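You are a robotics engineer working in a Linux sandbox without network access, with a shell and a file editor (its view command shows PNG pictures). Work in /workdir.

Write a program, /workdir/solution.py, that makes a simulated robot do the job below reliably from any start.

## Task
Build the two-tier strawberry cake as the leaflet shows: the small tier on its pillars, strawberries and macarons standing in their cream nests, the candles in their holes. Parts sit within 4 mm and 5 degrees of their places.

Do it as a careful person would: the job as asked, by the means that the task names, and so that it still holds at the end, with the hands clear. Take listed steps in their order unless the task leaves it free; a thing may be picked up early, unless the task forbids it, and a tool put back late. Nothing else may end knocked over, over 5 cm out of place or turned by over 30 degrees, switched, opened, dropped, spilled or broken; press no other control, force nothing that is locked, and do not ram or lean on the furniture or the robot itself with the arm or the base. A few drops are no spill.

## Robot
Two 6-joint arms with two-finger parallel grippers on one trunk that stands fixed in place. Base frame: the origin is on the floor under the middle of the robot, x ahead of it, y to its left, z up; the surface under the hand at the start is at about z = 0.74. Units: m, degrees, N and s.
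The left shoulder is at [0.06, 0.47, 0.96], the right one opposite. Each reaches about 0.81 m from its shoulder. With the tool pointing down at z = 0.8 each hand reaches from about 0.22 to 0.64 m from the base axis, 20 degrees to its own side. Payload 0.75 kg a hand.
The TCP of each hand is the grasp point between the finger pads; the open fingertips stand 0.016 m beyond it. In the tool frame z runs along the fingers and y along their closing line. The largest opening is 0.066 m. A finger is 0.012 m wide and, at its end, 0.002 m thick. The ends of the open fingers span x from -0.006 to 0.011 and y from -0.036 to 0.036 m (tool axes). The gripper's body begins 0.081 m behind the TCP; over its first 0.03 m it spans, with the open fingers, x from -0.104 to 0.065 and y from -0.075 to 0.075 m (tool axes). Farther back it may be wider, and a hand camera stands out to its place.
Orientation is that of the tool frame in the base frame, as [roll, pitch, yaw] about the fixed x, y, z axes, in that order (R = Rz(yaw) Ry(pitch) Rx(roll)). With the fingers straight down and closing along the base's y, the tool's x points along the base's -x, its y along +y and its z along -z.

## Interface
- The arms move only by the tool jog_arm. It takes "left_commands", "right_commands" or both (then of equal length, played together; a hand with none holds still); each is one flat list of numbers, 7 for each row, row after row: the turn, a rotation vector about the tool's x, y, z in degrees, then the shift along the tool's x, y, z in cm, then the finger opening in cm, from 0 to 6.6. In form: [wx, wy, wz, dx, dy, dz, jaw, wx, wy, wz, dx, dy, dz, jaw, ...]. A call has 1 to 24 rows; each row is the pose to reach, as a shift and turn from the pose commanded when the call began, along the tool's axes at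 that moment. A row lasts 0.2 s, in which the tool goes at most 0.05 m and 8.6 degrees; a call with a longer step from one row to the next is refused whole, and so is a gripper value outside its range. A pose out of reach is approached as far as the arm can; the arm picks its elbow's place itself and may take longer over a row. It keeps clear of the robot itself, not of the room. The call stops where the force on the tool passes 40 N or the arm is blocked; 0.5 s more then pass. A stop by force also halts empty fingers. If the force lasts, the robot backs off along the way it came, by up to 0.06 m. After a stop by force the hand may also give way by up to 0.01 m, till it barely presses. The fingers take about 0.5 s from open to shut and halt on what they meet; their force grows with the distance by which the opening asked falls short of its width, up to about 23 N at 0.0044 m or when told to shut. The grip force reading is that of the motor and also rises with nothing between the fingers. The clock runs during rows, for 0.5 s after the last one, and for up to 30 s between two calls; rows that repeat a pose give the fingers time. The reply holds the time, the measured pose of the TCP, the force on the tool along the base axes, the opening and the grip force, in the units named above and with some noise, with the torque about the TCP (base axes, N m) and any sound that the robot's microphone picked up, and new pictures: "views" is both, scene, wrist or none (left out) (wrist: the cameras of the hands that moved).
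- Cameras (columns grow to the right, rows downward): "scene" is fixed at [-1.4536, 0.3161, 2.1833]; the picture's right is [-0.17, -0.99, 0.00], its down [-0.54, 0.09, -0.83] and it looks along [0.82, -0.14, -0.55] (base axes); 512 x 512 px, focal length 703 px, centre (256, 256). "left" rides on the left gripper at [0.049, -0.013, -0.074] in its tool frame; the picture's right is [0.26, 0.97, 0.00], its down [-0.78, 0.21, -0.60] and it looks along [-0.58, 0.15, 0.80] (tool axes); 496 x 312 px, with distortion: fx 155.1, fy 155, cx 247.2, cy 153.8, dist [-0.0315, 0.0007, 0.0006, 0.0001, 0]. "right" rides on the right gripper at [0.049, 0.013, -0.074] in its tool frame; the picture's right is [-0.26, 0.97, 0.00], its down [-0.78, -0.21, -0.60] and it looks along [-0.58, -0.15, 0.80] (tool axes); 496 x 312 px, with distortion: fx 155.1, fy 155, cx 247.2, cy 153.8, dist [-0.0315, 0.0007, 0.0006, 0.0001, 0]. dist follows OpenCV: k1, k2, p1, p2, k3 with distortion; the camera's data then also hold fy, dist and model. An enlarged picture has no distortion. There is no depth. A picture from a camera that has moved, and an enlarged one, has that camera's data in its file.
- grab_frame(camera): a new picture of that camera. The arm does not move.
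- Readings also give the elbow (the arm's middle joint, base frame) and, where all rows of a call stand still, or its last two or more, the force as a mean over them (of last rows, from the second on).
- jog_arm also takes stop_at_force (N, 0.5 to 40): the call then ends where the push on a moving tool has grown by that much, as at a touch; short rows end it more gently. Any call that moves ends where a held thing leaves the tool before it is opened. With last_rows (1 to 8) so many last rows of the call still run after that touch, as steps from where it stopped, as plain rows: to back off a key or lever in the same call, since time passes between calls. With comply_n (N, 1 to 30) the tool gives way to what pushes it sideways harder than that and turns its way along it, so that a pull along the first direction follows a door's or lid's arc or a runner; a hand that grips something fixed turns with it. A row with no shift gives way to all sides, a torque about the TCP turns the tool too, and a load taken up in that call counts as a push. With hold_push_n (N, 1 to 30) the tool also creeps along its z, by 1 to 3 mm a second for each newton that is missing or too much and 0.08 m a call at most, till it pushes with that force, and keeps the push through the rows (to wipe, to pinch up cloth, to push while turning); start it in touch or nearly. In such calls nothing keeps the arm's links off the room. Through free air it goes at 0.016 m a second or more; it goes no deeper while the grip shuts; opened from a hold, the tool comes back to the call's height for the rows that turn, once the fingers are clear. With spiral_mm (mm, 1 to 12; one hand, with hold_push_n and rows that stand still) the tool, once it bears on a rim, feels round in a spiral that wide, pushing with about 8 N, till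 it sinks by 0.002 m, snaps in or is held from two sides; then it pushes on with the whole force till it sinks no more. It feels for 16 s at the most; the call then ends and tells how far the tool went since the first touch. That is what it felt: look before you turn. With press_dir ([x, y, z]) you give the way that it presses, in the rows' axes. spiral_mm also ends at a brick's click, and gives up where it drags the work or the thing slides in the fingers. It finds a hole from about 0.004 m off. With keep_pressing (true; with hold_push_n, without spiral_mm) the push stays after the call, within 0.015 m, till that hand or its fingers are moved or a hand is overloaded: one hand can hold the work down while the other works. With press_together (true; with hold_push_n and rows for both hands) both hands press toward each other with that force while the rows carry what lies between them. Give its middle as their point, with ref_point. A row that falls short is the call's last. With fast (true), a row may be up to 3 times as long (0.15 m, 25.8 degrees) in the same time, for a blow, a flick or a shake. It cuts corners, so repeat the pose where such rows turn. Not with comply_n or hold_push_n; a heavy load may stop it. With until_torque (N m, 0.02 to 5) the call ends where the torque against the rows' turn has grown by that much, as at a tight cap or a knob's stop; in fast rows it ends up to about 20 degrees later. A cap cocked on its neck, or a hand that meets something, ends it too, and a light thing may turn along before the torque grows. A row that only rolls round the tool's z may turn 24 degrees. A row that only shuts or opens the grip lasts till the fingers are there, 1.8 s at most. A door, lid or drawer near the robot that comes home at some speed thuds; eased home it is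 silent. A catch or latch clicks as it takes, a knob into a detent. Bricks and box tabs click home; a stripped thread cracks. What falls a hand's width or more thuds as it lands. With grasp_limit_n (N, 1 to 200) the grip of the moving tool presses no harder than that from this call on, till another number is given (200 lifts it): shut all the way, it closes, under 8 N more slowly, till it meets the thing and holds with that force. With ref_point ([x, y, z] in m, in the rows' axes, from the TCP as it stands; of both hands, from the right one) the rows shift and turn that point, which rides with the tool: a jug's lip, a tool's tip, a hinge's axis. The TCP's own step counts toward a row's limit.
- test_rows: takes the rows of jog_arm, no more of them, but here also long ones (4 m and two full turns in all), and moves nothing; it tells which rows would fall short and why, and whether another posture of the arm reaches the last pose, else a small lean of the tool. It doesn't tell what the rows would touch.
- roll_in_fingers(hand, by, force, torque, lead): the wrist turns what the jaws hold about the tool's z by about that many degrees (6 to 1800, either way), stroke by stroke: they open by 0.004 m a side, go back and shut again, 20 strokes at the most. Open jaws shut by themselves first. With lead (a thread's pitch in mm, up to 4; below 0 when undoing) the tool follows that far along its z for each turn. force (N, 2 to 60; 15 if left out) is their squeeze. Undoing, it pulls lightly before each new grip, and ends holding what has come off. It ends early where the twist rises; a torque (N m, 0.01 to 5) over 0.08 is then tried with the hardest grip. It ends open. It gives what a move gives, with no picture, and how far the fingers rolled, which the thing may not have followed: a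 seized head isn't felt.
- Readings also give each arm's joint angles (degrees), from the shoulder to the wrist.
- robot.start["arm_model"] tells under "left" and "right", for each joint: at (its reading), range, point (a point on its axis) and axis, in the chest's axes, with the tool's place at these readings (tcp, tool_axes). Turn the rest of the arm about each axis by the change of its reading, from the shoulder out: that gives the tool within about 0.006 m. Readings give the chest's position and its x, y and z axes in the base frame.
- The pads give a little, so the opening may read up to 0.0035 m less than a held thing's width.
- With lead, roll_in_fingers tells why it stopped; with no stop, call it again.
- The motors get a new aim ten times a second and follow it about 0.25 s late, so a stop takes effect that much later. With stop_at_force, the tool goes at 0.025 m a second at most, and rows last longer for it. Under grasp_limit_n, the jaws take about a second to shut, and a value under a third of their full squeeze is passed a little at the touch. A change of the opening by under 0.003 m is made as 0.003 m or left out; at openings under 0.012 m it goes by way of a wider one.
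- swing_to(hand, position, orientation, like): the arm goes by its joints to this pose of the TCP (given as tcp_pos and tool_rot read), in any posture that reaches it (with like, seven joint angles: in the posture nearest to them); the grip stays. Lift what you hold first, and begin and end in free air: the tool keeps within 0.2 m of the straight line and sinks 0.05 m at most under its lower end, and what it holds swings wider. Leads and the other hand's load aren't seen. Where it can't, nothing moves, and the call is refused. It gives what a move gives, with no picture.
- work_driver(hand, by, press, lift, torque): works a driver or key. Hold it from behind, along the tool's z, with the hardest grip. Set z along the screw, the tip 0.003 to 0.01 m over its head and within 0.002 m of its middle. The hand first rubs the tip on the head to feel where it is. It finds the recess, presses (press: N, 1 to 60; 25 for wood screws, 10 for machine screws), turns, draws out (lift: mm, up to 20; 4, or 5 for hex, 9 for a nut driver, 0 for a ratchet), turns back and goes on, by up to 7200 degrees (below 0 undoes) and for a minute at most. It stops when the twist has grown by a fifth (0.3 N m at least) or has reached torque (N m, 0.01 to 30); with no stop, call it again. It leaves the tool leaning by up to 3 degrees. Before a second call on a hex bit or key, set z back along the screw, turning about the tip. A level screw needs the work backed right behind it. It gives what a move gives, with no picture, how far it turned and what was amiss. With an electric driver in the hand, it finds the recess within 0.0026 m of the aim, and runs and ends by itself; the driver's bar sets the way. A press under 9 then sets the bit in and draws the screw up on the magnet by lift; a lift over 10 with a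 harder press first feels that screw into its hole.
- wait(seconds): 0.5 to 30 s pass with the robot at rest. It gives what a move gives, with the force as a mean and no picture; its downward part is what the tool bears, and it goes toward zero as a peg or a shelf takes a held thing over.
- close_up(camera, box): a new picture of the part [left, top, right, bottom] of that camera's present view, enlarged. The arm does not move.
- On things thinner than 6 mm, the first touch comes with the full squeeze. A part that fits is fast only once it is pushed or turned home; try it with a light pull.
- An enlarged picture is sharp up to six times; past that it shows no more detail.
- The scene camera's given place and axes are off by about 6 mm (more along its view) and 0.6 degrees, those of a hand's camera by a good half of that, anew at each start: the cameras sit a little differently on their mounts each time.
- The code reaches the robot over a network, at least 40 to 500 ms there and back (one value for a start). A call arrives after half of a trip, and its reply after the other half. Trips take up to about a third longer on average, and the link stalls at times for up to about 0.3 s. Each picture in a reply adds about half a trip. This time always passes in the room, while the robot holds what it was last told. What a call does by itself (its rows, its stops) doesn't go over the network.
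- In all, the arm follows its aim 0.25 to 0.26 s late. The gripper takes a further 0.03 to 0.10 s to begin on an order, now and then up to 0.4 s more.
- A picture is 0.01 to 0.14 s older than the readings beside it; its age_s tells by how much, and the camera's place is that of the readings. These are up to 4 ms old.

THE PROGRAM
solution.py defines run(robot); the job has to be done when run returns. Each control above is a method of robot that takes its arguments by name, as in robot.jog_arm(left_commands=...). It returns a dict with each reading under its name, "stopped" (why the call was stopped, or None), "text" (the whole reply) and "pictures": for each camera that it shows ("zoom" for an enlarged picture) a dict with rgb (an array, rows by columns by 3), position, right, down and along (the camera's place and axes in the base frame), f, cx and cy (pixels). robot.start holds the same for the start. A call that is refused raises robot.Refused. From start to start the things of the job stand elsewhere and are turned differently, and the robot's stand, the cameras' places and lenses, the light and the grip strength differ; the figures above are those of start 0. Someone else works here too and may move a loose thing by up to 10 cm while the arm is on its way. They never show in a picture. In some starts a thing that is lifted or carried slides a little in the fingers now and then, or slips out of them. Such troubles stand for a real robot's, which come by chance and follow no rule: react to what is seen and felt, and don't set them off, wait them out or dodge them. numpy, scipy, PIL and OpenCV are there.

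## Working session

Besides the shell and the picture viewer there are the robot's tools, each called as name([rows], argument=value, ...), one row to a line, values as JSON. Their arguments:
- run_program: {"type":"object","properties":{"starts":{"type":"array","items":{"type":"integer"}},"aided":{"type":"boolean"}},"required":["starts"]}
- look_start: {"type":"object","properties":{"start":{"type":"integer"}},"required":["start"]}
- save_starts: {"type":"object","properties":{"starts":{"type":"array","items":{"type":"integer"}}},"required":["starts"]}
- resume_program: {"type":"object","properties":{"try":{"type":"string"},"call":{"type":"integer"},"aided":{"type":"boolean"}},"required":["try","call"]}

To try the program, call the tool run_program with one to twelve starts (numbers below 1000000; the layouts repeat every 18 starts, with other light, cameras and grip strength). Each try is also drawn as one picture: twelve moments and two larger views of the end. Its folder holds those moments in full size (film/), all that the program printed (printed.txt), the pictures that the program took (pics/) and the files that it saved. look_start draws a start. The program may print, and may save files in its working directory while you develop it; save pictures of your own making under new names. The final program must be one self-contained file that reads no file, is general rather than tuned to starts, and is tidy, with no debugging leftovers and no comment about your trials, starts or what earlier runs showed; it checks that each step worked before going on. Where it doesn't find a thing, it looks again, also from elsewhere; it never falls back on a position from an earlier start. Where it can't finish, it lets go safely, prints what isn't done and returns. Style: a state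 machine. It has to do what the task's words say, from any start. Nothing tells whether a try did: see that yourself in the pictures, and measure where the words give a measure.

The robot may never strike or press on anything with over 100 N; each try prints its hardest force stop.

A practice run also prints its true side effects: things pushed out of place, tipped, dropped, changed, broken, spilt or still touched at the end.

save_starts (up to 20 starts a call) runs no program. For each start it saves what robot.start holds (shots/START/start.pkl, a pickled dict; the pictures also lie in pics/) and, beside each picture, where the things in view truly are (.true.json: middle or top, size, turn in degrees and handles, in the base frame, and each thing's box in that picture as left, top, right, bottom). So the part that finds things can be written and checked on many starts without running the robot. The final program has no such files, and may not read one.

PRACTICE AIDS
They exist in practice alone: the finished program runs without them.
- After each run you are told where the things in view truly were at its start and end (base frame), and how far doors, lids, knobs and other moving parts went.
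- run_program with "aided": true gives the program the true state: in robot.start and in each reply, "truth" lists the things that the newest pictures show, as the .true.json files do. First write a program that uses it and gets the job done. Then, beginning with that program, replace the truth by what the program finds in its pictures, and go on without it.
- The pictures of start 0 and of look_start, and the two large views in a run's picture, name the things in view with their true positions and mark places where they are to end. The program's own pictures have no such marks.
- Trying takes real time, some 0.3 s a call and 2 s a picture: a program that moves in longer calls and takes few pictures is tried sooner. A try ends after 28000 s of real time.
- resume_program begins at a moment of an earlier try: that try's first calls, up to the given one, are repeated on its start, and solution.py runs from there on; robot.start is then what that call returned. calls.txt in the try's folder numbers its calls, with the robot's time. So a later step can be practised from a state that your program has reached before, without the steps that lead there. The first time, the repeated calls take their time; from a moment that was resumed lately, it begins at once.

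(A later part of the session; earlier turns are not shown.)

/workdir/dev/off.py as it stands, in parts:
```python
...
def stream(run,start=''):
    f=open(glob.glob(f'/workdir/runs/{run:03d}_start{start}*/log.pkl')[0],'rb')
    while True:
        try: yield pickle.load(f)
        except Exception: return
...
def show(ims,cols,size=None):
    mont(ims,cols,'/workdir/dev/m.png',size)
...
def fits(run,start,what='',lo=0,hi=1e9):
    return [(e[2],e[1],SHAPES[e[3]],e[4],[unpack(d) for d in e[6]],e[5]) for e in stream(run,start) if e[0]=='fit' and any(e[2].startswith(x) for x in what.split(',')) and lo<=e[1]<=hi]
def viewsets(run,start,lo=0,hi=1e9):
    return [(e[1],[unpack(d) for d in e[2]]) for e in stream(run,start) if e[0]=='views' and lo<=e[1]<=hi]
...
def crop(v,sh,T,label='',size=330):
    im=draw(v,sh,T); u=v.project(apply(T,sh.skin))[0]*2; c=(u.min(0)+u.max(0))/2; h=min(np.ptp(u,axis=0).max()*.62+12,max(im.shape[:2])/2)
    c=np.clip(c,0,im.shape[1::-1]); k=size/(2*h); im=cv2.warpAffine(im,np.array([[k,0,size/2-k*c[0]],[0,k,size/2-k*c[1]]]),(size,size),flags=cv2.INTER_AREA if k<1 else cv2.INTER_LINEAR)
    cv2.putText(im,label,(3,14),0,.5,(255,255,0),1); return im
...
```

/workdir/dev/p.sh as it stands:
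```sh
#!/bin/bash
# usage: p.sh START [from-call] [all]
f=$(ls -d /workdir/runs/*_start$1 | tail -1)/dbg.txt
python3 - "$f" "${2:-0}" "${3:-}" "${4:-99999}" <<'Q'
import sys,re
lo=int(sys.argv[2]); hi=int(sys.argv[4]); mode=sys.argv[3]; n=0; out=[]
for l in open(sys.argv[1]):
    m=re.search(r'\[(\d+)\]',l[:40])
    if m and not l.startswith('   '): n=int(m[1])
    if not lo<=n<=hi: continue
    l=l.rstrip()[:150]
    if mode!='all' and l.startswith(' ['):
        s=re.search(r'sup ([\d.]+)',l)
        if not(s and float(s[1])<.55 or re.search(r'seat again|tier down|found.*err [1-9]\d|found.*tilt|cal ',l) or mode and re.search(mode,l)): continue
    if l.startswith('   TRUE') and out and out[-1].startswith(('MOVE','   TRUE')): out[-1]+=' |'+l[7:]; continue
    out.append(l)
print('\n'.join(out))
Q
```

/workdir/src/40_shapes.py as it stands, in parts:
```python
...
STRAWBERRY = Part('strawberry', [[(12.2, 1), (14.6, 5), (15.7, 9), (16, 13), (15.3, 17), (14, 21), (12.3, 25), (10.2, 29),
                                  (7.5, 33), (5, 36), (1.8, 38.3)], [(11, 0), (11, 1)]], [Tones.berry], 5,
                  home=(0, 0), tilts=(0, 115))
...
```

```bash
cd /workdir; dev/p.sh 13 880 all | head -120
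```

```text
 [880] tier line [ 2.1  0.7 -1.1 -0.   0.1  0.1]
 [882] tier line [-0.1 -0.2  2.   0.   0.5 -0. ]
 [884] tier line [-1.2  0.1  0.1  0.  -1.   0.1]
 [886] tier line [ 0.8  0.2  1.5 -0.   0.8  0.1]
 [887] tier down [ 1.2 -0.8  0. ] [ 0.5 -0.6 16.5]
>locate [891] t1909
 [895] cake sup 0.73 [133] [97] [ 0.2  1.2 -1.1  1.   0.1 -0.1]
 [895] seat []
 [898] anchor right sup 0.72 [81] [58] [-0.3 -0.1  0.2  0.2 -0.3  0.2]
 [902] anchor right sup 0.92 [66] [61] [-0.6 -0.4  0.1  0.2  0.   0.2]
 [905] anchor right sup 0.68 [95] [65] [ 0.9 -0.9  0.3  0.5 -0.4 -0.1]
 [905] seat again sup 0.74 [ 96 169 144] [ 58 114 129] [-0.2  0.2  0.  -0.5 -0.6 -0.1]
>examine [905] t1931
 [916] found strawberry (544,221,761) home err 12
MOVE [916] t1965 strawberry left c1.1 (544,221,761) -> (466,-60,926) tilt 37/38
 [921] near sup 0.46 [71] [33] [ 1.2 -1.1 -0.   2.3  0.9  0.3]
 [922] near sup 0.44 [71] [31] [ 0.7 -1.1 -0.9  1.7 -0.4  0.3]
 [926] take [-0.6  0.4 -0.2]
 [927] width 0.0304 0.0293
 [934] anchor left sup 0.97 [127] [123] [-0.5 -0.2 -0.6  0.   0.3 -0. ]
 [936] anchor right sup 0.92 [151] [139] [-1.  -1.3  0.5  0.7  0.3 -0.1]
 [936] grip sup 0.53 [54 34] [24 23] [ 1.2  0.5 -1.4 -0.   0.   0. ]
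 [936] line [ -0.4  -2.2 -37.9] 0.7873
 [942] anchor left sup 0.93 [117] [109] [-0.4 -0.5 -0.5 -0.1  0.4 -0.1]
 [944] anchor right sup 0.87 [122] [106] [-0.9 -2.   0.2  0.5  0.3 -0.1]
 [944] grip sup 0.51 [55 37] [26 21] [ 0.1 -0.4  1.3  0.   0.  -0. ]
 [944] line [ -0.1   0.2 -15.2] 0.4389
 [945] rim 0.3541 [-0.4  1.4 -8.4]
 [946] lower 6.3541 0.0344 [-1.   1.6 -2. ]
 [947] lower 2.7344 0.196 [-1.4  0.   0.5]
 [951] anchor left sup 0.95 [108] [103] [ 0.2  0.1 -0.6  0.2  0.5  0.1]
 [953] anchor right sup 0.89 [96] [85] [-0.2 -1.1  0.5  0.5  0.4 -0.1]
 [953] seat sup 0.59 [47 46] [37 18] [ -0.9  -2.    0.    2.1 -25.1   0.4]
 [957] anchor right sup 0.88 [89] [78] [-0.8 -1.9  0.9  0.4  0.3 -0.1]
 [960] anchor right sup 0.78 [105] [82] [ 0.1 -1.1  1.5  0.2  0.6  0.2]
 [965] anchor right sup 0.89 [115] [102] [-1.8  0.   0.4  0.3  0.2  0.2]
 [965] seat again sup 0.54 [36 47 42] [17 22 28] [ -0.4  -1.4  -2.    8.1 -12.8  -5.8]
   TRUE [ 5.2 -7.2 -1.1] 80
MOVE [965] t2062 strawberry right c1.5 (465,-62,937) -> (466,-60,926) tilt 30/15
 [967] near sup 0.45 [42] [19] [-2.  -2.   0.8 -0.1  0.4 -0.1]
 [968] near sup 0.33 [39] [13] [ 1.9  0.3 -0.8 -0.8 -0.8 -1.2]
 [970] take [ 1.5 -0.3  1.3]
 [971] width 0.0289 0.0293
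   !! 972 jog_arm stopped in row 8 (right hand): the held thing left the tool; the commanded pose is now the measured one []
TROUBLE [972] grasp a move ended early: stopped in row 8 (right hand): the held thing left the tool; the commanded pose is now the measured one ['gras
>recover [972] t2083
>recover_held [972] t2083
>search [975] t2089
 [987] found strawberry (469,-60,935) tilt 105 err 6
>examine [987] t2112
 [994] found strawberry (466,-61,932) tilt 130 err 9
>survey [994] t2149
 [1045] found candle (579,-479,787) home err 8
 [1045] found candle (571,-293,788) home err 10
 [1045] found candle (575,-385,787) home err 8
 [1045] found candle (577,-432,787) home err 9
 [1045] found candle (573,-340,789) home err 9
>locate [1045] t2239
 [1048] cake sup 0.77 [117] [90] [-0.1 -0.3 -1.   0.5 -0.  -0.1]
 [1048] seat []
 [1051] anchor right sup 0.79 [63] [50] [-0.2  0.1  0.6  0.4 -0.1  0. ]
 [1054] anchor right sup 0.79 [72] [57] [-0.8  1.   0.5 -0.   0.1  0.1]
 [1059] anchor right sup 0.68 [93] [63] [ 0.  -0.4 -0.6 -0.  -0.4  0.3]
 [1059] seat again sup 0.76 [ 98 111  47] [91 74 30] [-0.7 -0.3  0.4  0.2  0.2  0.6]
>survey [1059] t2270
 [1109] found candle (579,-477,787) home err 8
 [1109] found candle (576,-385,787) home err 8
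 [1109] found candle (574,-339,788) home err 7
 [1109] found candle (578,-432,788) home err 8
 [1109] found candle (571,-294,788) home err 9
>locate [1109] t2370
 [1112] cake sup 0.73 [105] [77] [ 0.6  0.4 -0.4  0.4 -0.  -0. ]
 [1112] seat []
 [1115] anchor right sup 0.78 [77] [60] [-1.3  1.4  0.2 -0.2  0.1  0.2]
 [1118] anchor right sup 0.89 [56] [50] [-0.7 -0.1  1.   0.  -0.   0.1]
 [1121] anchor right sup 0.60 [94] [56] [-0.4  0.3 -0.8  0.1 -0.4  0.2]
 [1121] seat again sup 0.76 [110  95 112] [75 74 91] [-0.8 -0.3  0.4 -0.1 -0.1 -0.1]
>survey [1121] t2402
 [1172] found candle (572,-293,788) home err 9
 [1172] found candle (575,-339,788) home err 7
 [1172] found candle (576,-386,789) home err 7
 [1172] found candle (578,-432,789) home err 8
 [1172] found candle (579,-477,789) home err 8
>locate [1172] t2507
 [1175] cake sup 0.80 [84] [67] [-0.4  0.8 -1.1  1.2  0.1  0.2]
 [1175] seat []
 [1178] anchor right sup 0.71 [56] [40] [ 0.1 -0.6  0.1  0.2 -0.3 -0.1]
 [1181] anchor right sup 0.70 [69] [48] [-1.   0.8  0.7 -0.2  0.2  0.2]
 [1186] anchor right sup 0.62 [86] [53] [-0.6  0.  -0.2  0.2 -0.1  0.3]
 [1186] seat again sup 0.77 [105 111 120] [91 79 90] [-0.4 -0.1  0.4  0.  -0.1  0.1]
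>finish [1186] t2543
   TRUE [ 0. -1. -2.] 0 0.0 | [ 0.2 -0.3 -0. ] 0 | [ 0.3 -0.8 -0. ] 0 | [ 0.7 -1.2 -0. ] 0 | [-0.2 -0.7 -0. ] 0 | [ 1.1 -0.1 -0.2] 0 | [ 1.9 -0.1 -0.2] 0 | [ 0.1 -0.9 -0.2] 0 | [ 0.9 -0.9 -0.2] 0 | [ 0.   0.  -4.1] 121
real 2288 cpu 337 sim 2577.1 {'swing_to': array([4. , 1.9]), 'jog_arm': array([ 688., 1622.]), 'close_up': array([495., 259.])}
```

```bash
cd /workdir; cat src/80_handling.py; cat dev/off.py; cat dev/f.py
```

```text
# ---------------------------------------------------------------------------
# Taking a part, and setting it into its seat under the eyes of both hands
# ---------------------------------------------------------------------------

SQUEEZE = {STRAWBERRY: 4, MACARON: 4, CANDLE: 6, PILLAR: 9, SMALL_TIER: 6}     # N
SLACK = 0.004           # how far the tool may trail when it sets out, with nothing in its way
EMPTY = 0.003           # shut fingers with less than this between them hold nothing


def come_near(world, move):
    """Bring the open hand before a part, and measure the part once more from there."""
    arm, part, fits = move.arm, move.part, []
    world.travel(arm, move.postures[0], min(move.width + 2 * SPARE, OPEN))
    while len(fits) < 2 and not any(fit.support > 0.7 for fit in fits):
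        view = world.masked(world.look(arm, part.middle, part.shape.size + 0.012), part, part.seat and part.seat.tier)
        fits.append(Fit(part.shape, move.part_pose, [view], (2, 2, 1, 0.7, 0.7, 1.5), reach=5, floor=floor_of(part)))
        note('near', fits[-1], move.part_pose)
    fit = max(fits, key=lambda fit: fit.support)
    if fit.support < 0.45 or fit.moved > 0.008:
        raise Astray(part)
    move.part_pose = fit.pose


def floor_of(part):
    """The height below which a part is hidden in its seat or rack."""
    if part.seat:
        return part.seat.entry[2] + MM
    return TABLE + part.shape.rack.top if part.at_home and part.shape.rack else 0


def close_on(move):
    arm, part, goal = move.arm, move.part, move.part_pose @ move.pick
    back = way_back(goal)
    before = shift(0.028 * back) @ goal
    arm.jaw = move.width + SPARE
    for within in (1.0, 0.7, 0.6):
        arm.glide(before)
        arm.settle(before, -back, PAD, within * MM)
        arm.advance(-back * (arm.miss(goal, PAD) @ -back))
        miss = arm.miss(goal, PAD) @ goal[:3, :3]
        note('take', miss / MM)
        if np.all(np.abs(miss) < np.array([3, 2, 3.5]) * MM):
            break
    arm.set_jaw(0, SQUEEZE[part.shape])
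    note('width', arm.width, move.width)
    if not -0.006 < arm.width - move.width < 0.004 or arm.width < EMPTY:
        raise Astray(part)


def withdraw(arm, tool):
    arm.load = 0.0
    arm.set_jaw(min(arm.width + SPARE + 0.002, OPEN))
    retreat(arm, tool)


def retreat(arm, tool):
    """Take the open fingers away from about that pose."""
    backward = np.array([way_back(tool), -axis_of(tool), Z])
    goals = shift(np.vstack([STAND_OFF * backward, STAND_OFF / 2 * backward]) + max(-arm.miss(tool)[2], 0) / 2 * Z) @ tool
    for goal in goals[arm.within_limits(arm.solve(goals), slack=2)][:1]:
        arm.glide(goal)


def grip_of(move):
    """The pose of a part in the hand that has just shut on it."""
    grip = invert(move.arm.tool) @ move.part_pose
    return shift(-Y * place_of(grip @ move.pick)) @ grip


def lift(move):
    arm, part = move.arm, move.part
    rise, arm.held, arm.grip = rise_from(part), part, grip_of(move)
    unseat(part)
    part.at_home = False
    arm.glide(shift((rise + 0.004) * Z) @ arm.tool, speed=0.03)
    check_hold(move)


def holds_yet(move):
    return move.arm.width > max(move.width - 0.009, EMPTY)


def check_hold(move):
    if not holds_yet(move):
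        raise Trouble(f'the {move.part.shape.name} has slipped in the {move.arm.name} hand')


def measure_grip(world, arm, tool, views, tier):
    """Fit the held part, which may have slid or swung in the plane of the fingers' faces."""
    part = arm.held
    part.pose = tool @ arm.grip
    views = [world.masked(view, part, tier) for view in views]
    turning = (0.1, 0.1, 0.1) if part.shape is STRAWBERRY else (2, 3, 1.2)      # a strawberry rights itself

    def fit_from(slide):
        frame = tool @ nudge(slide)
        return Fit(part.shape, frame @ arm.grip, views, (3, 0.8, 3, *turning), reach=4, slop=(0.3, 0.1), frame=frame)

    fit = fit_from(np.zeros(6))
    if fit.support < 0.65:
        x, z, swing = combinations((-6, 0, 6), (-6, 0, 6), (-24, -12, 0, 12, 24))
        other = max((fit_from(slide) for slide in np.column_stack([x, 0 * x, z, 0 * x, swing, 0 * x])),
                    key=lambda fit: fit.support)
        fit = other if other.support > fit.support + 0.1 else fit
    note('grip', fit, part.pose, tool)
    if fit.support < 0.45 or fit.matched[-1] < 10:
        raise Trouble(f'the {part.shape.name} cannot be made out in the {arm.name} hand')
    part.pose, arm.grip = fit.pose, invert(tool) @ fit.pose


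def placing(world, arm, seat, near, insist=0.5):
    """The tool pose that puts the part, as it is held now, into a seat, and its cost; best like the pose near."""
    angle, drop = combinations(np.arange(0, 360, 1.5), (0, 2, 4))
    tools = shift(np.outer(drop, MM * Z)) @ seat.pose @ turn(2, angle) @ invert(arm.grip)
    costs = insist * norm(as_nudge(invert(near) @ tools)[:, 3:]) + drop + stance_costs(
        world, arm, Thing(seat.shape, seat.pose), tools, np.full(len(tools), arm.width), seat.depth + HOVER, (arm.held,))
    return tools[np.argmin(costs)], costs.min()


def aim_at_seat(world, move, near):
    goal, cost = placing(world, move.arm, move.seat, near)
    if cost == np.inf:
        raise Trouble(f'the {move.part.shape.name} cannot be set down there as it is held')
    return goal


def divert(world, move):
    """Send a held part to the place on the table, or the free seat like its own, where it is easiest to set down."""
    arm, options = move.arm, []
    nests = [seat for seat in world.seats if seat.shape is move.part.shape and seat.tier is move.seat.tier
             and not seat.part and seat is not move.seat]
    for stage in table_stages(world, move.part) + nests:
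        options.append((*placing(world, arm, stage, arm.tool, insist=0.02), stage))
    tool, cost, stage = min(options, key=lambda option: option[1], default=(None, np.inf, None))
    if cost == np.inf:
        raise Trouble(f'there is no place to set the {move.part.shape.name} down')
    move.seat, move.place, move.width = stage, invert(stage.pose) @ tool, arm.width


def bring_over(world, move):
    """Take the held part over its seat; returns the arm's postures there."""
    arm, seat = move.arm, move.seat
    move.goal = aim_at_seat(world, move, seat.pose @ move.place)
    steps = np.array([(seat.depth + HOVER) * Z, 0 * Z, STAND_OFF * way_back(move.goal)])
    postures = arm.solve(shift(steps) @ move.goal)
    above = arm.solve(shift(steps[0] + 0.015 * Z) @ move.goal)
    world.make_way(arm, postures)
    world.travel(arm, above if arm.within_limits(above) else postures[0])
    check_hold(move)
    arm.held.pose = arm.tool @ arm.grip
    return postures


def post_observer(world, arm, seat, postures):
    """Put the other hand's camera where it sees the seat from the side, across the view of the working hand."""
    other, points = world.other(arm), seat.entry + np.outer([0.008, 0.012 + 0.5 * seat.shape.top], Z)
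    own = unit(place_of(arm.forward(postures[0]) @ arm.mount) - points[0])
    hand = body_spheres(arm, postures[:1], arm.width)[0]
    before = unit(place_of(other.tool @ other.mount) - points[0])

    def cost(q, side):
        return (np.abs(side @ own) + np.abs(side[:, 2] - 0.45) + norm(q - other.q) / 500 + awkwardness(q) / 10
                + seat.setbacks * 0.3 * (angle_between(side, before) < 20))

    def allowed(q, sight):
        free = (norm(sight[:, :14, None] - hand[:, :3]) - hand[:, 3]).min((1, 2)) > 0.004
        return free & world.apart(other, q, postures)

    world.post(other, points, (0.16, 0.3), cost, lowest=12, ignore=(arm.held, seat.tier), allowed=allowed)


def line_up(world, move):
    """Bring the part's foot over the seat, measuring anew after each move."""
    arm, seat, part = move.arm, move.seat, move.part
    for attempt in range(7):
        part.pose = arm.tool @ arm.grip
        views = [anchored_view(world, camera, seat, part) for camera in (arm, world.other(arm))]
        tool = views[0].camera @ invert(arm.mount)
        measure_grip(world, arm, tool, views, seat.tier)
        error = arm.tool @ invert(tool)
        move.goal = error @ aim_at_seat(world, move, invert(error) @ move.goal)
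        foot = apply(invert(move.goal) @ error, [seat.entry - seat.depth * Z])[0]
        miss = arm.miss(move.goal, foot)
        lean = angle_between(axis_of(part.pose), axis_of(seat.pose))
        note('line', miss / MM, lean)
        if norm(miss[:2]) < (0.8 + 0.15 * attempt) * MM and lean < 1.5 + 0.3 * attempt and arm.is_primed(-Z):
            return
        hover = shift((seat.depth + 0.008) * Z) @ move.goal
        if norm(miss[:2]) > 0.003 or abs(miss[2] + seat.depth + 0.008) > 0.004:
            arm.glide(hover)
        arm.settle(hover, point=foot, within=0.6 * MM)
        check_hold(move)
    raise Trouble(f'the {part.shape.name} could not be lined up with its seat')


def lower(move):
    """Sink the part, in short steps while it enters, so that it never presses hard on a rim."""
    arm, seat = move.arm, move.seat
    short = arm.advance((seat.depth + MM + arm.miss(move.goal)[2]) * Z) - SLACK
    note('rim', (short + SLACK) / MM, arm.miss(move.goal) / MM)
    for _ in range(12):
        left = -arm.miss(move.goal)[2]
        inside = seat.depth - left
        if left < 0.0012 or short > 0.004 and inside > 0.003:
            return
        if short > 0.004:
            raise Trouble(f'the {seat.shape.name} does not go into its seat')
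        step = min(left + 0.0007, max(-inside, 0) + (0.016 if inside > 0.008 else 0.005))
        short = max(short, 0) + arm.advance(-step * Z)
        note('lower', step / MM, short / MM, arm.miss(move.goal) / MM)


def set_on_table(move):
    move.arm.glide(shift(0.012 * Z) @ move.goal)
    move.arm.glide(shift(0.001 * Z) @ move.goal, speed=0.02)


def let_go(move):
    arm, part, seat = move.arm, move.part, move.seat
    part.pose, arm.held = seat.pose, None
    part.measured = bool(seat.tier)
    if seat.tier:
        part.seat, seat.part = seat, part
    withdraw(arm, move.goal)


def raise_clear(world, arm):
    """Lift what a hand holds out of whatever it is in."""
    if world.clearance(body_spheres(arm, arm.q), ignore=(arm.held,)) < 0.006:
        arm.glide(shift(0.025 * Z) @ arm.tool, speed=0.03)


def back_off(world, arm):
    """Take an empty hand away from whatever it is at."""
    if arm.jaw == 0 or world.clearance(body_spheres(arm, arm.q)) < 0.012:
        withdraw(arm, arm.tool)


def put_down(world, arm):
    """Lower what a hand still holds onto a free spot of the table, however it is held, and let go."""
    if arm.held:
        spots = [place_of(stage.pose) for stage in table_stages(world, arm.held)]
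        foot = apply(arm.tool @ arm.grip, arm.held.shape.skin)[:, 2].min()
        tools = shift(np.reshape(spots, (-1, 3)) - [*place_of(arm.tool)[:2], foot - 0.005]) @ arm.tool
        q = arm.solve(shift(0.04 * Z) @ tools)
        for posture, tool in zip(q[arm.within_limits(q)][:1], tools[arm.within_limits(q)]):
            world.travel(arm, posture)
            arm.glide(tool)
        arm.held = None
import pickle,sys,glob,time,os
sys.path.insert(0,'/workdir/dev'); from lib import *; from mont import mont
np.set_printoptions(precision=2,suppress=True,linewidth=200)
def stream(run,start=''):
    f=open(glob.glob(f'/workdir/runs/{run:03d}_start{start}*/log.pkl')[0],'rb')
    while True:
        try: yield pickle.load(f)
        except Exception: return
def unpack(d):
    v=View.__new__(View); v.__dict__=dict(d); v.rgb=np.float32(cv2.imdecode(d['rgb'],1))/150; v.clear=cv2.imdecode(d['clear'],0); return v
def draw(v,shape=None,T=None,im=None,col=(0,255,0),z=2):
    if im is None:
        im=np.clip(v.rgb*200,0,255).astype(np.uint8)[...,::-1].copy(); c,_=cv2.findContours(v.clear,cv2.RETR_LIST,cv2.CHAIN_APPROX_NONE); cv2.drawContours(im,c,-1,(0,200,255),1); im=cv2.resize(im,None,fx=z,fy=z,interpolation=cv2.INTER_CUBIC)
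    if shape is not None:
        cam=invert(T)@v.camera; p,n,k=shape.outline(place_of(cam))
        for u in v.project(p,cam)[0]:
            if np.abs(u).max()<2000: cv2.circle(im,tuple(np.round((u*z-.5)*16).astype(int)),14,col,-1,cv2.LINE_AA,4)
    return im
def truth(r,name): return [t for t in r['truth'] if name in t['name']]
def show(ims,cols,size=None):
    mont(ims,cols,'/workdir/dev/m.png',size)
if os.path.exists('/workdir/dev/m.png'): os.remove('/workdir/dev/m.png')
def rect(v,O,u,w,us,ws,ppm=6,grid=10):
    U,W=np.meshgrid(np.arange(us[0],us[1],1/ppm),np.arange(ws[1],ws[0],-1/ppm))
    px,_=v.project(O+U[...,None]*MM*u+W[...,None]*MM*w); im=np.clip(v.sample(v.rgb,px)*200,0,255).astype(np.uint8)[...,::-1].copy(); ov=im.copy()
    for a in range(-300,301,grid):
        x=int(round((a-us[0])*ppm)); y=int(round((ws[1]-a)*ppm))
        cv2.line(ov,(x,0),(x,9999),(0,255,255),1); cv2.line(ov,(0,y),(9999,y),(0,255,255),1)
        cv2.putText(im,str(a),(x+1,10),0,.35,(0,0,0),1); cv2.putText(im,str(a),(1,y-1),0,.35,(0,0,0),1)
    return cv2.addWeighted(im,.78,ov,.22,0)
def side(v,O,us,ws,ppm=6,grid=10):
    u=unit(np.cross(O-place_of(v.camera),Z)); return rect(v,O,u,Z,us,ws,ppm,grid)
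SHAPES={s.name:s for s in (LARGE_TIER,SMALL_TIER,*PARTS)}
def fits(run,start,what='',lo=0,hi=1e9):
    return [(e[2],e[1],SHAPES[e[3]],e[4],[unpack(d) for d in e[6]],e[5]) for e in stream(run,start) if e[0]=='fit' and any(e[2].startswith(x) for x in what.split(',')) and lo<=e[1]<=hi]
def viewsets(run,start,lo=0,hi=1e9):
    return [(e[1],[unpack(d) for d in e[2]]) for e in stream(run,start) if e[0]=='views' and lo<=e[1]<=hi]
def calls(run,start,lo=0,hi=1e9):
    return [e[1:] for e in stream(run,start) if e[0]=='call' and lo<=e[1]<=hi]
def crop(v,sh,T,label='',size=330):
    im=draw(v,sh,T); u=v.project(apply(T,sh.skin))[0]*2; c=(u.min(0)+u.max(0))/2; h=min(np.ptp(u,axis=0).max()*.62+12,max(im.shape[:2])/2)
    c=np.clip(c,0,im.shape[1::-1]); k=size/(2*h); im=cv2.warpAffine(im,np.array([[k,0,size/2-k*c[0]],[0,k,size/2-k*c[1]]]),(size,size),flags=cv2.INTER_AREA if k<1 else cv2.INTER_LINEAR)
    cv2.putText(im,label,(3,14),0,.5,(255,255,0),1); return im
import lib as _lib, types
def restore(run,start,name):
    import gzip
    class U(pickle.Unpickler):
        def persistent_load(s,k): return None if k=='RB' else eval(k,vars(_lib))
    return U(gzip.open(glob.glob(f'/workdir/runs/{run:03d}_start{start}*/cp_{name}.pkl')[0],'rb')).load()[1]
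def cmap(w,k=4):
    H=(w.clutter<0).sum(2); im=cv2.resize(cv2.applyColorMap(np.clip(H*15,0,255).astype(np.uint8),cv2.COLORMAP_JET)[::-1,::-1],None,fx=k,fy=k,interpolation=cv2.INTER_NEAREST)
    for th in w.things[3:]: cv2.circle(im,(int((.755-th.middle[1])*k*100),int((.945-th.middle[0])*k*100)),int(getattr(th.shape,'radius',.003)*k*100),(255,255,255),1)
    return im
# usage: f.py run start what lo hi [max] [full]
from off import *
run,start,what,lo,hi=int(sys.argv[1]),sys.argv[2],sys.argv[3],int(sys.argv[4]),int(sys.argv[5]); mx=int(sys.argv[6]) if len(sys.argv)>6 else 8
ims=[]
for k,n,sh,T,vs,g in fits(run,start,what,lo,hi):
    for v in vs: ims.append(draw(v,sh,T,z=1.4) if len(sys.argv)>7 else crop(v,sh,T,f'{n} {k}'))
show(ims[:mx],2 if len(sys.argv)>7 else 4)
```

```bash
cd /workdir/dev; cat > t46.py <<'E'
from off import *
ims=[]
for n,vs in viewsets(54,'13',905,917):
    T=[e for e in stream(54,'13') if e[0]=='fit' and e[2]=='near' and e[1]==921][0]
    for v in vs: ims.append(crop(v,STRAWBERRY,T[5],f'{n} ex'))
for k,n,sh,T,vs,g in fits(54,'13','near,grip',916,945):
    for v in vs: ims.append(crop(v,sh,T,f'{n} {k}'))
show(ims[:12],4)
E
timeout 200 python3 t46.py; cat ../src/30_vision.py; sed -n 1,212p ../src/40_shapes.py
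```

```text
# ---------------------------------------------------------------------------
# Pictures, colours, and fitting known shapes to the edges in pictures
# ---------------------------------------------------------------------------

STEP = np.array([1, 2, 3, 3, 2, 0, -2, -3, -3, -2, -1]) / 11     # filters along a line, in half pixels
BESIDE = np.array([1, 0, 1, 0, 1] + [0] * 10)


def ramp(x, low, high):
    return np.clip((x - low) / (high - low), 0, 1)


class Tones:
    """Colours (1 = the white of the cream) and how much they look like each material, from 0 to 1."""

    def __init__(self, rgb):
        total = rgb.sum(-1) + 0.05
        self.red, self.blue = (rgb[..., 0] - rgb[..., 1]) / total, (rgb[..., 2] - rgb[..., 1]) / total
        self.light = total / 3

    def icing(self):
        return ramp(self.red + self.blue, 0, 0.13) * ramp(self.red, 0.32, 0.2) * ramp(self.light, 0.2, 0.4)

    def cream(self):
        return ramp(self.red + self.blue, 0.13, 0) * ramp(self.light, 0.2, 0.4)

    def hole(self):
        return ramp(self.light, 1.1, 0.2)

    def board(self):
        return ramp(self.red + self.blue, -0.03, -0.25)

    def berry(self):
        green = self.light * (1 - self.red - self.blue)
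        return ramp(self.red + self.blue / 2, 0.08, 0.22) * ramp(green, 0.75, 0.45) * ramp(self.light, 0.04, 0.12)

    def macaron(self):
        return ramp(-self.red - self.blue / 3, -0.01, 0.09) * ramp(self.blue, -0.3, -0.22) * ramp(self.light, 0.1, 0.25)

    def white(self):
        return ramp(np.hypot(self.red, self.blue), 0.09, 0.02) * ramp(self.light, 0.3, 0.55)

    def wood(self):
        return (ramp(np.abs(self.red + 0.8 * self.blue), 0.05, 0.02) * ramp(np.abs(self.blue + 0.085), 0.07, 0.045)
                * ramp(self.light, 0.17, 0.27))

    def candle(self):
        return ramp(self.blue - self.red, 0.03, 0.17) * ramp(self.light, 0.3, 0.5)


class View:
    """A picture without distortion, the true pose of its camera, and the part that nothing hides."""

    def __init__(self, picture, arm, opening=None):
        self.arm, self.read_q = arm, arm.read_q
        self.camera = arm.tool @ arm.mount
        self.f, self.centre = picture['f'], np.array([picture['cx'], picture['cy']])
        self.rgb = cv2.GaussianBlur(picture['rgb'].astype(np.float32), (0, 0), 0.7) / arm.white.astype(np.float32)
        self.clear = np.zeros(self.rgb.shape[:2], np.uint8)
        self.clear[2:-2, 2:-2] = 1
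        for finger in finger_points(opening or arm.width):
            self.hide(apply(arm.tool, finger))

    def project(self, points, camera=None):
        """Pixels of points [..., 3], and their depths."""
        camera = self.camera if camera is None else camera
        seen = (points - place_of(camera)) @ camera[:3, :3]
        depth = seen[..., 2]
        return self.centre + self.f * seen[..., :2] / np.maximum(depth, 1e-4)[..., None], depth

    def cover(self, points, margin=2):
        """The pixels that the hull of some points covers."""
        mask = np.zeros_like(self.clear)
        pixels, depth = self.project(points)
        if np.sum(depth > 0.004) > 2:
            hull = cv2.convexHull(np.clip(pixels[depth > 0.004], -2e4, 2e4).astype(np.int32))
            cv2.fillConvexPoly(mask, hull, 1)
            cv2.polylines(mask, [hull], True, 1, int(2 * margin) + 1)
        return mask > 0

    def hide(self, points, margin=1.2 * MM):
        distance = max(np.median(norm(points - place_of(self.camera))), 0.09)
        self.clear = self.clear * ~self.cover(points, 2 + margin * self.f / distance)

    def sample(self, image, pixels):
        flat = np.clip(np.nan_to_num(pixels.reshape(-1, 2)) - 0.5, -9, 9999).astype(np.float32)
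        grid = np.pad(flat, ((0, -len(flat) % 512 + 512), (0, 0))).reshape(-1, 512, 2)
        values = cv2.remap(image, grid, None, cv2.INTER_LINEAR).reshape((-1,) + image.shape[2:])
        return values[:len(flat)].reshape(pixels.shape[:-1] + image.shape[2:])

    def read(self, material, points):
        """How much the points look like a material, and which of them are in plain view."""
        return self.read_image(material(Tones(self.rgb)), points)

    def read_image(self, image, points):
        pixels, depth = self.project(points)
        return self.sample(np.float32(image), pixels), (self.sample(self.clear, pixels) > 0) & (depth > 0.02)

    def shows(self, points):
        return self.read_image(self.clear, points)[1]


def vote(views, material, points, least=2):
    """How much the points look like a material, as a mean over the views that show them."""
    total, count = np.zeros((2,) + points.shape[:-1], np.float32)
    for view in views:
        likeness, shown = view.read(material, points)
        total += likeness * shown
        count += shown
    return total / np.maximum(count, least)


def edge_equations(view, shape, frame, local, reach, floor):
    """Seek a shape's outline within reach of where its pose, local to a frame, puts it.

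    Returns, for each edge found, its offset in mm and how a nudge of the frame changes that offset,
    and the number of outline points in plain view.
    """
    T = frame @ local
    camera = invert(T) @ view.camera
    points, normals, kinds = shape.outline(place_of(camera))
    pixels, depth = view.project(points, camera)
    shown = (depth > 0.02) & (view.sample(view.clear, pixels) > 0) & (apply(T, points)[:, 2] > floor)
    points, normals, kinds, pixels, depth = (a[shown] for a in (points, normals, kinds, pixels, depth))
    if len(points) < 6:
        return np.zeros(0), np.zeros((0, 6)), len(points)
    slant = (normals @ camera[:3, :3])[:, :2]
    gain = view.f * MM / depth / norm(slant)                    # pixels for a mm along the normal
    span = int(np.clip(reach * np.median(gain), 2, 70))
    steps = np.arange(-span - 3, span + 3.01, 0.5)
    line = pixels[:, None] + steps[:, None] * unit(slant)[:, None]
    colours = view.sample(view.rgb, line)
    profile = np.choose(kinds[:, None], [material(Tones(colours)) for material in shape.materials])
    if shape.shaded:
        inside, outside = (ndimage.correlate1d(profile, side / 3) for side in (BESIDE, BESIDE[::-1]))
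        drop = norm(ndimage.correlate1d(colours, STEP, axis=1)) / (colours.mean(-1) + 0.35)
        strength = np.sqrt(np.minimum(drop, 0.6)) * (0.15 + inside) * (1.15 - 0.85 * outside) * (drop > 0.07) / 1.1
    else:
        strength = drop = ndimage.correlate1d(profile, STEP)
    strength = strength * (drop == ndimage.maximum_filter1d(drop, 3)) * (np.abs(steps) <= span)
    strength *= ndimage.minimum_filter1d(view.sample(view.clear, line), 7)
    peaks = strength * (1 - 0.4 * np.abs(steps) / span)
    best = np.clip(np.argmax(peaks, 1), 1, len(steps) - 2)
    before, peak, after = (drop[np.arange(len(best)), best + k] for k in (-1, 0, 1))
    found = strength[np.arange(len(best)), best] > (0.1 if shape.shaded else 0.2)
    offsets = (steps[best] + 0.25 * (before - after) / np.minimum(before - 2 * peak + after, -1e-6)) / gain
    points, normals = apply(local, points), normals @ local[:3, :3].T
    slopes = np.hstack([normals, np.cross(points, normals) / MM * np.pi / 180])
    return offsets[found], slopes[found], len(points)


class Fit:
    """The pose of a shape that best explains the edges in some views.

    freedom: how far (mm, degrees) the pose may be from the guess, along and about the axes of a frame;
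    if none is given, they are the base's axes, drawn through the shape's middle.
    Each view may be off by a little by itself (slop), and may show the shape a little too thick or too thin.
    """

    def __init__(self, shape, guess, views, freedom, reach=5.0, floor=0.0, slop=(0.6, 0.2), frame=None):
        frame = shift(apply(guess, [shape.middle])[0]) if frame is None else frame
        local = invert(frame) @ guess
        grains = [norm(place_of(view.camera) - place_of(frame)) / view.f / MM for view in views]   # mm a pixel
        stiffness = np.concatenate([freedom] + [[*np.repeat(slop, 3), 0.12 + 0.2 * grain] for grain in grains]) ** -2.0
        x = np.zeros(len(stiffness))
        own = x[6:].reshape(-1, 7)
        self.shown, self.matched = np.zeros((2, len(views)))
        for reach in np.geomspace(reach, min(reach, 0.9), 6):
            edges = [edge_equations(view, shape, frame @ nudge(off[:6]), local, reach, floor)
                     for view, off in zip(views, own)]
            step = np.zeros(len(x))
            for _ in range(4):
                H, g = np.diag(stiffness), -stiffness * x
                for k, (offsets, slopes, self.shown[k]) in enumerate(edges):
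                    J = np.zeros((len(slopes), len(x)))
                    J[:, :6] = J[:, 7 * k + 6:7 * k + 12] = slopes
                    J[:, 7 * k + 12] = 1
                    left, noise = offsets - own[k, 6] - J @ step, 0.12 + 0.3 * grains[k]
                    weights = min(1, 30 / max(len(left), 1)) / (noise ** 2 * (1 + (left / (noise + reach / 5)) ** 2))
                    H, g = H + J.T * weights @ J, g + J.T * weights @ (offsets - own[k, 6])
                    self.matched[k] = np.sum(np.abs(left) < 2.5 * noise)
                step = np.linalg.solve(H, g)
            x += step
            frame = frame @ nudge(step[:6])
        self.pose, self.moved = frame @ local, norm(x[:3]) * MM
        self.covariance = np.linalg.inv(H)[:6, :6]
        self.support = self.matched.sum() / max(self.shown.sum(), 10)
# ---------------------------------------------------------------------------
# The shapes of the hand and of the cake's parts (written in mm)
# ---------------------------------------------------------------------------

TABLE = 0.74
CAKE_HEIGHT, CAKE_RADIUS, BOARD_RADIUS = 0.076, 0.1089, 0.13
NEST_HEIGHT, BOARD_HEIGHT = 0.007, 0.008
HOLES = turn(2, 45 + 90 * np.arange(4)) @ shift(0.04293 * X)
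ROUND_NESTS = turn(2, 45 + 90 * np.arange(4)) @ shift(0.085 * X)
SQUARE_NESTS = turn(2, 90 * np.arange(4)) @ shift(0.088 * X)
CANDLE_HOLES = turn(2, 90 + 72 * np.arange(5)) @ shift(0.042 * X)
FINGER = np.array([  # z, x from, x to, y from, y to (from the gripping face)
    [16, -1, 9, 0, 2], [-2, -8, 12, 0, 10], [-20, -15, 16, 3, 18.5], [-35, -22, 23, 3, 23], [-50, -30, 30, 3, 23],
    [-72, -22, 22, 0, 23]]) * MM


def finger_points(opening, count=23):
    """Points along the four long edges of each finger, in the tool frame."""
    z = np.linspace(FINGER[-1, 0], FINGER[0, 0], count)
    x0, x1, y0, y1 = (np.interp(z, FINGER[::-1, 0], FINGER[::-1, k]) for k in range(1, 5))
    edges = np.vstack([np.stack([x, y + opening / 2, z], 1) for x in (x0, x1) for y in (y0, y1)])
    return edges, edges * [1, -1, 1]


def tube_outline(centres, tangents, radius, eye):
    normals = unit(np.cross(tangents, centres - eye))
    return np.vstack([centres + radius * normals, centres - radius * normals]), np.vstack([normals, -normals])


def rim_outline(centre, radius, count, eye, far_side=False):
    outward = circle(count, 3)
    points = centre + radius * outward
    normals = unit(np.cross(np.cross(Z, outward), points - eye))
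    normals *= np.sign(np.sum(normals * outward, 1))[:, None]
    keep = (np.sum((eye - points) * outward, 1) < -0.005) | (not far_side)
    return points[keep], normals[keep]


def hull_outline(body, eye):
    """Points 1.5 mm apart along the silhouette of a convex body, and the normals of the planes that touch it there."""
    middle = body.mean(0)
    seen = (body - eye) @ frame_along(middle - eye)[:3, :3]
    corners = body[cv2.convexHull(np.float32(seen[:, :2] / seen[:, 2:]), returnPoints=False)[:, 0]]
    corners = np.vstack([corners, corners[0]])
    along = np.append(0, np.cumsum(norm(np.diff(unit(corners - eye), axis=0)))) * norm(middle - eye)
    index = np.interp(np.arange(0, along[-1], 1.5 * MM), along, np.arange(len(corners)))
    first = index.astype(int)
    points = corners[first] + (index - first)[:, None] * (corners[first + 1] - corners[first])
    return points, unit(np.cross(corners[first + 1] - eye, corners[first] - eye))


def round_nest_outline(centre, eye):
    return tube_outline(centre + 3.5 * MM * Z + 17.96 * MM * circle(24), np.cross(Z, circle(24)), 3.33 * MM, eye)


def join_outlines(*groups):
    pieces = [(*piece, np.full(len(piece[0]), kind)) for kind, group in enumerate(groups) for piece in group]
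    return [np.concatenate(column) for column in zip(*pieces)]


class Solid:
    """A body turned about z, made of convex pieces. Each is a list of (radius, z) from its foot up."""
    cell, border = 0.5 * MM, 0.04
    shaded = False          # its colour fades toward its outline, so any sharp change of colour counts as an edge

    def __init__(self, *pieces, materials=()):
        self.pieces, self.materials = [np.array(piece) * MM for piece in pieces], materials
        profile = np.vstack(self.pieces)
        self.radius, self.foot, self.top = profile[:, 0].max(), profile[:, 1].min(), profile[:, 1].max()
        self.middle = (self.foot + self.top) / 2 * Z
        self.size = np.hypot(self.radius, (self.top - self.foot) / 2)
        self.corner = np.array([0, self.foot - self.border])
        r, z = np.meshgrid(np.arange(0, self.radius + self.border, self.cell),
                           np.arange(self.corner[1], self.top + self.border, self.cell), indexing='ij')
        inside = r <= self.radius_at(z)
        self.field = (ndimage.distance_transform_edt(~inside) - ndimage.distance_transform_edt(inside)) * self.cell
        self.rings = [np.vstack([r * circle(48) + z * Z for r, z in piece]) for piece in self.pieces]
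        levels = np.linspace(self.foot, self.top, int((self.top - self.foot) / 0.007) + 2)
        self.skin = np.vstack([self.radius_at(z) * circle(8) + z * Z for z in levels])

    def radius_at(self, z):
        return np.max([np.interp(z, piece[:, 1], piece[:, 0], -1, -1) for piece in self.pieces], 0)

    def distance(self, points):
        cells = (np.stack([norm(points[..., :2]), points[..., 2]], -1) - self.corner) / self.cell
        near = np.clip(np.round(cells), 0, np.array(self.field.shape) - 1).astype(int)
        return self.field[near[..., 0], near[..., 1]] + np.maximum(norm(cells - near) - 1, 0) * self.cell

    def outline(self, eye):
        """Points of the silhouette, the normals of the planes that touch it there, and their materials."""
        hulls, groups = [hull_outline(rings, eye) for rings in self.rings[:len(self.materials)]], []
        for points, normals in hulls:
            free = np.all([((points - eye) @ sides.T).max(1) > -0.05 * MM for _, sides in hulls], 0)
            groups.append([(points[free], normals[free])])
        return join_outlines(*groups)


class Block:
    def __init__(self, low, high):
        self.middle, self.half = np.add(low, high) / 2 * MM, np.subtract(high, low) / 2 * MM
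        self.size = norm(self.half)
        self.skin = self.middle + self.half * np.stack(combinations(*[(-1, 1)] * 3), 1)

    def distance(self, points):
        beyond = np.abs(points - self.middle) - self.half
        return norm(np.maximum(beyond, 0)) + np.minimum(beyond.max(-1), 0)

    def spheres(self, radius):
        """Centres and radii of spheres that stand in for the block."""
        spans = np.maximum(self.half - 0.85 * radius * MM, 0)
        lines = [np.linspace(-span, span, int(np.ceil(2 * span / (1.3 * radius * MM))) + 1) for span in spans]
        return as_spheres(self.middle + np.stack(combinations(*lines), 1), radius * MM)


class LargeTier(Solid):
    """Its origin is the middle of its top; x points at a square nest."""
    name, rim = 'large tier', BOARD_RADIUS * circle(60)

    def __init__(self):
        super().__init__([(130, -76), (130, -66)], [(117, -66), (117, -56)], [(110, -56), (110, 0)],
                         materials=(Tones.cream, Tones.hole, Tones.icing))

    def distance(self, points):
        radius, angle = norm(points[..., :2]), np.radians((heading(points) + 22.5) % 45 - 22.5)
        beside_nest = np.hypot(radius * np.cos(angle) - 0.0865, radius * np.sin(angle)) - 0.023
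        nests = np.hypot(np.maximum(beside_nest, 0), np.maximum(np.abs(points[..., 2]) - NEST_HEIGHT, 0))
        return np.minimum(super().distance(points), nests)

    def outline(self, eye):
        cream = [round_nest_outline(centre, eye) for centre in place_of(ROUND_NESTS)]
        spread = np.linspace(-0.65, 0.65, 6)[:, None]
        for nest in SQUARE_NESTS:
            for out, along in ((13.27 * X, 15.06 * Y), (15.06 * Y, 13.27 * X)):
                for sign in (1, -1):
                    centres = apply(nest, (sign * out + spread * along + 3.5 * Z) * MM)
                    cream.append(tube_outline(centres, nest[:3, :3] @ along, 3.2 * MM, eye))
        holes = [rim_outline(centre - 1.3 * MM * Z, 7.31 * MM, 24, eye) for centre in place_of(HOLES)]
        outline = join_outlines(cream, holes, [rim_outline(-0.5 * MM * Z, CAKE_RADIUS, 120, eye, far_side=True)])
        return [column[(unit(eye - outline[0])[:, 2] > 0.2) | (outline[2] == 2)] for column in outline]


class SmallTier(Solid):
    """Its origin is the middle of its top; x points at a handle and y at a candle's hole."""
    name, rack, turns = 'small tier', None, turn(2, [0])
    handles = [Block((78.5, -13.6, -50.5), (84, 13.6, -25)), Block((-84, -13.6, -50.5), (-78.5, 13.6, -25)),
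               Block((-84, -14, -51), (84, 14, -48))]

    def __init__(self):
        super().__init__([(54.5, -42), (54.5, 0)], [(67, -51), (67, -48)], [(61, -48), (61, -42)], [(55, -61), (55, -51)],
                         [(21.5, 0), (21.5, 7)], materials=(Tones.icing, Tones.cream, Tones.hole, Tones.white))
        self.size = 0.09
        self.icing = np.vstack([r * circle(72) + z * Z for r, z in ((54, -0.5), (54.7, -2), (54.7, -42))]) * MM
        self.skin = np.vstack([self.skin] + [handle.skin for handle in self.handles])
        self.rim = np.vstack([self.radius * circle(32), self.handles[2].skin, 0.084 * circle(2)])

    def distance(self, points):
        return np.min([super().distance(points)] + [handle.distance(points) for handle in self.handles], 0)

    def outline(self, eye):
        points, normals = hull_outline(self.icing, eye)
        upper = np.flatnonzero(points[:, 2] > -0.036)[::3]
        icing = [(points[upper], normals[upper])]
        points, normals = rim_outline(-50 * MM * Z, 66 * MM, 70, eye)
        near = (points[:, :2] @ eye[:2] > self.radius ** 2) & (np.abs(points[:, 1]) > 0.028)
        plate = [(points[near], normals[near])]
        if unit(eye)[2] > 0.4:
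            holes = [rim_outline(centre - 1.6 * MM * Z, 3.0 * MM, 12, eye) for centre in place_of(CANDLE_HOLES)]
            return join_outlines(icing, [round_nest_outline(np.zeros(3), eye)], holes, plate)
        handles = [hull_outline(handle.skin, eye) for handle in self.handles[:2] if handle.middle @ eye > 0.01]
        return join_outlines(icing, [], [], plate + handles)


class Part(Solid):
    """A small part. At the start it may stand in a rack: home is then its origin's height and its axis' tilt."""
    shaded = True
    turns = turn(2, np.arange(0, 360, 7.5))     # the turns that leave it as it was

    def __init__(self, name, pieces, materials, count, home, tilts, rack=None, flips=False):
        super().__init__(*pieces, materials=materials)
        self.name, self.count, self.home, self.tilt = name, count, TABLE + home[0] * MM, home[1]
        self.flips = flips                      # it is the same either way up
        self.rack = rack and Solid([(rack[0], 0), (rack[0], rack[1])])
        rests = np.concatenate([turn(2, np.arange(0, 360, 60 if tilt else 360)) @ turn(1, tilt) for tilt in tilts])
        rests = rests @ shift(-self.middle)     # the ways in which it can stand or lie on the table
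        self.rests = shift(-np.outer(apply(rests, np.vstack(self.rings))[..., 2].min(1), Z)) @ rests


LARGE_TIER, SMALL_TIER = LargeTier(), SmallTier()
STRAWBERRY = Part('strawberry', [[(12.2, 1), (14.6, 5), (15.7, 9), (16, 13), (15.3, 17), (14, 21), (12.3, 25), (10.2, 29),
                                  (7.5, 33), (5, 36), (1.8, 38.3)], [(11, 0), (11, 1)]], [Tones.berry], 5,
                  home=(0, 0), tilts=(0, 115))
PILLAR = Part('pillar', [[(7, 0), (7, 104)]], [Tones.white], 4, home=(6, 0), tilts=(90,), rack=(36, 24), flips=True)
MACARON = Part('macaron', [[(3, -10), (10, -9.5), (16, -8.2), (17.7, -6), (18, -4.4), (18, 4.4), (17.7, 6), (16, 8.2),
                            (10, 9.5), (3, 10)]], [Tones.macaron], 4, home=(24, 90), tilts=(0,), rack=(38, 12), flips=True)
CANDLE = Part('candle', [[(3.8, 9), (3.8, 58), (1, 63)], [(7, 0), (7, 9)], [(1, -18), (2.5, -14), (2.5, 0)]],
              [Tones.candle, Tones.white, Tones.white], 5, home=(24, 0), tilts=(93,), rack=(32, 24))
ROBOT_BODY = [Block((-400, -620, 0), (175, 620, 835)), Block((-100, 380, 800), (170, 560, 1020)),
              Block((-100, -560, 800), (170, -380, 1020))]
HAND = np.vstack([Block((-25, -75, -97), (25, 75, -72)).spheres(15), Block((25, -22, -105), (65, 22, -72)).spheres(16),
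                  Block((-108, -25, -135), (20, 25, -95)).spheres(24), Block((-28, -28, -225), (28, 28, -130)).spheres(34)])


def finger_spheres():
    rows = []
    for z in np.array([15, 12, 9, 5, 0, -6, -13, -21, -30, -41, -53, -64]) * MM:
        x0, x1, y0, y1 = (np.interp(z, FINGER[::-1, 0], FINGER[::-1, k]) for k in range(1, 5))
        radius = (y1 - y0) / 2
        rows += [(x, side * (y0 + radius), z, radius) for x in np.linspace(x0 + radius, x1 - radius, 3) for side in (1, -1)]
    return np.array(rows)


FINGERS = finger_spheres()
```

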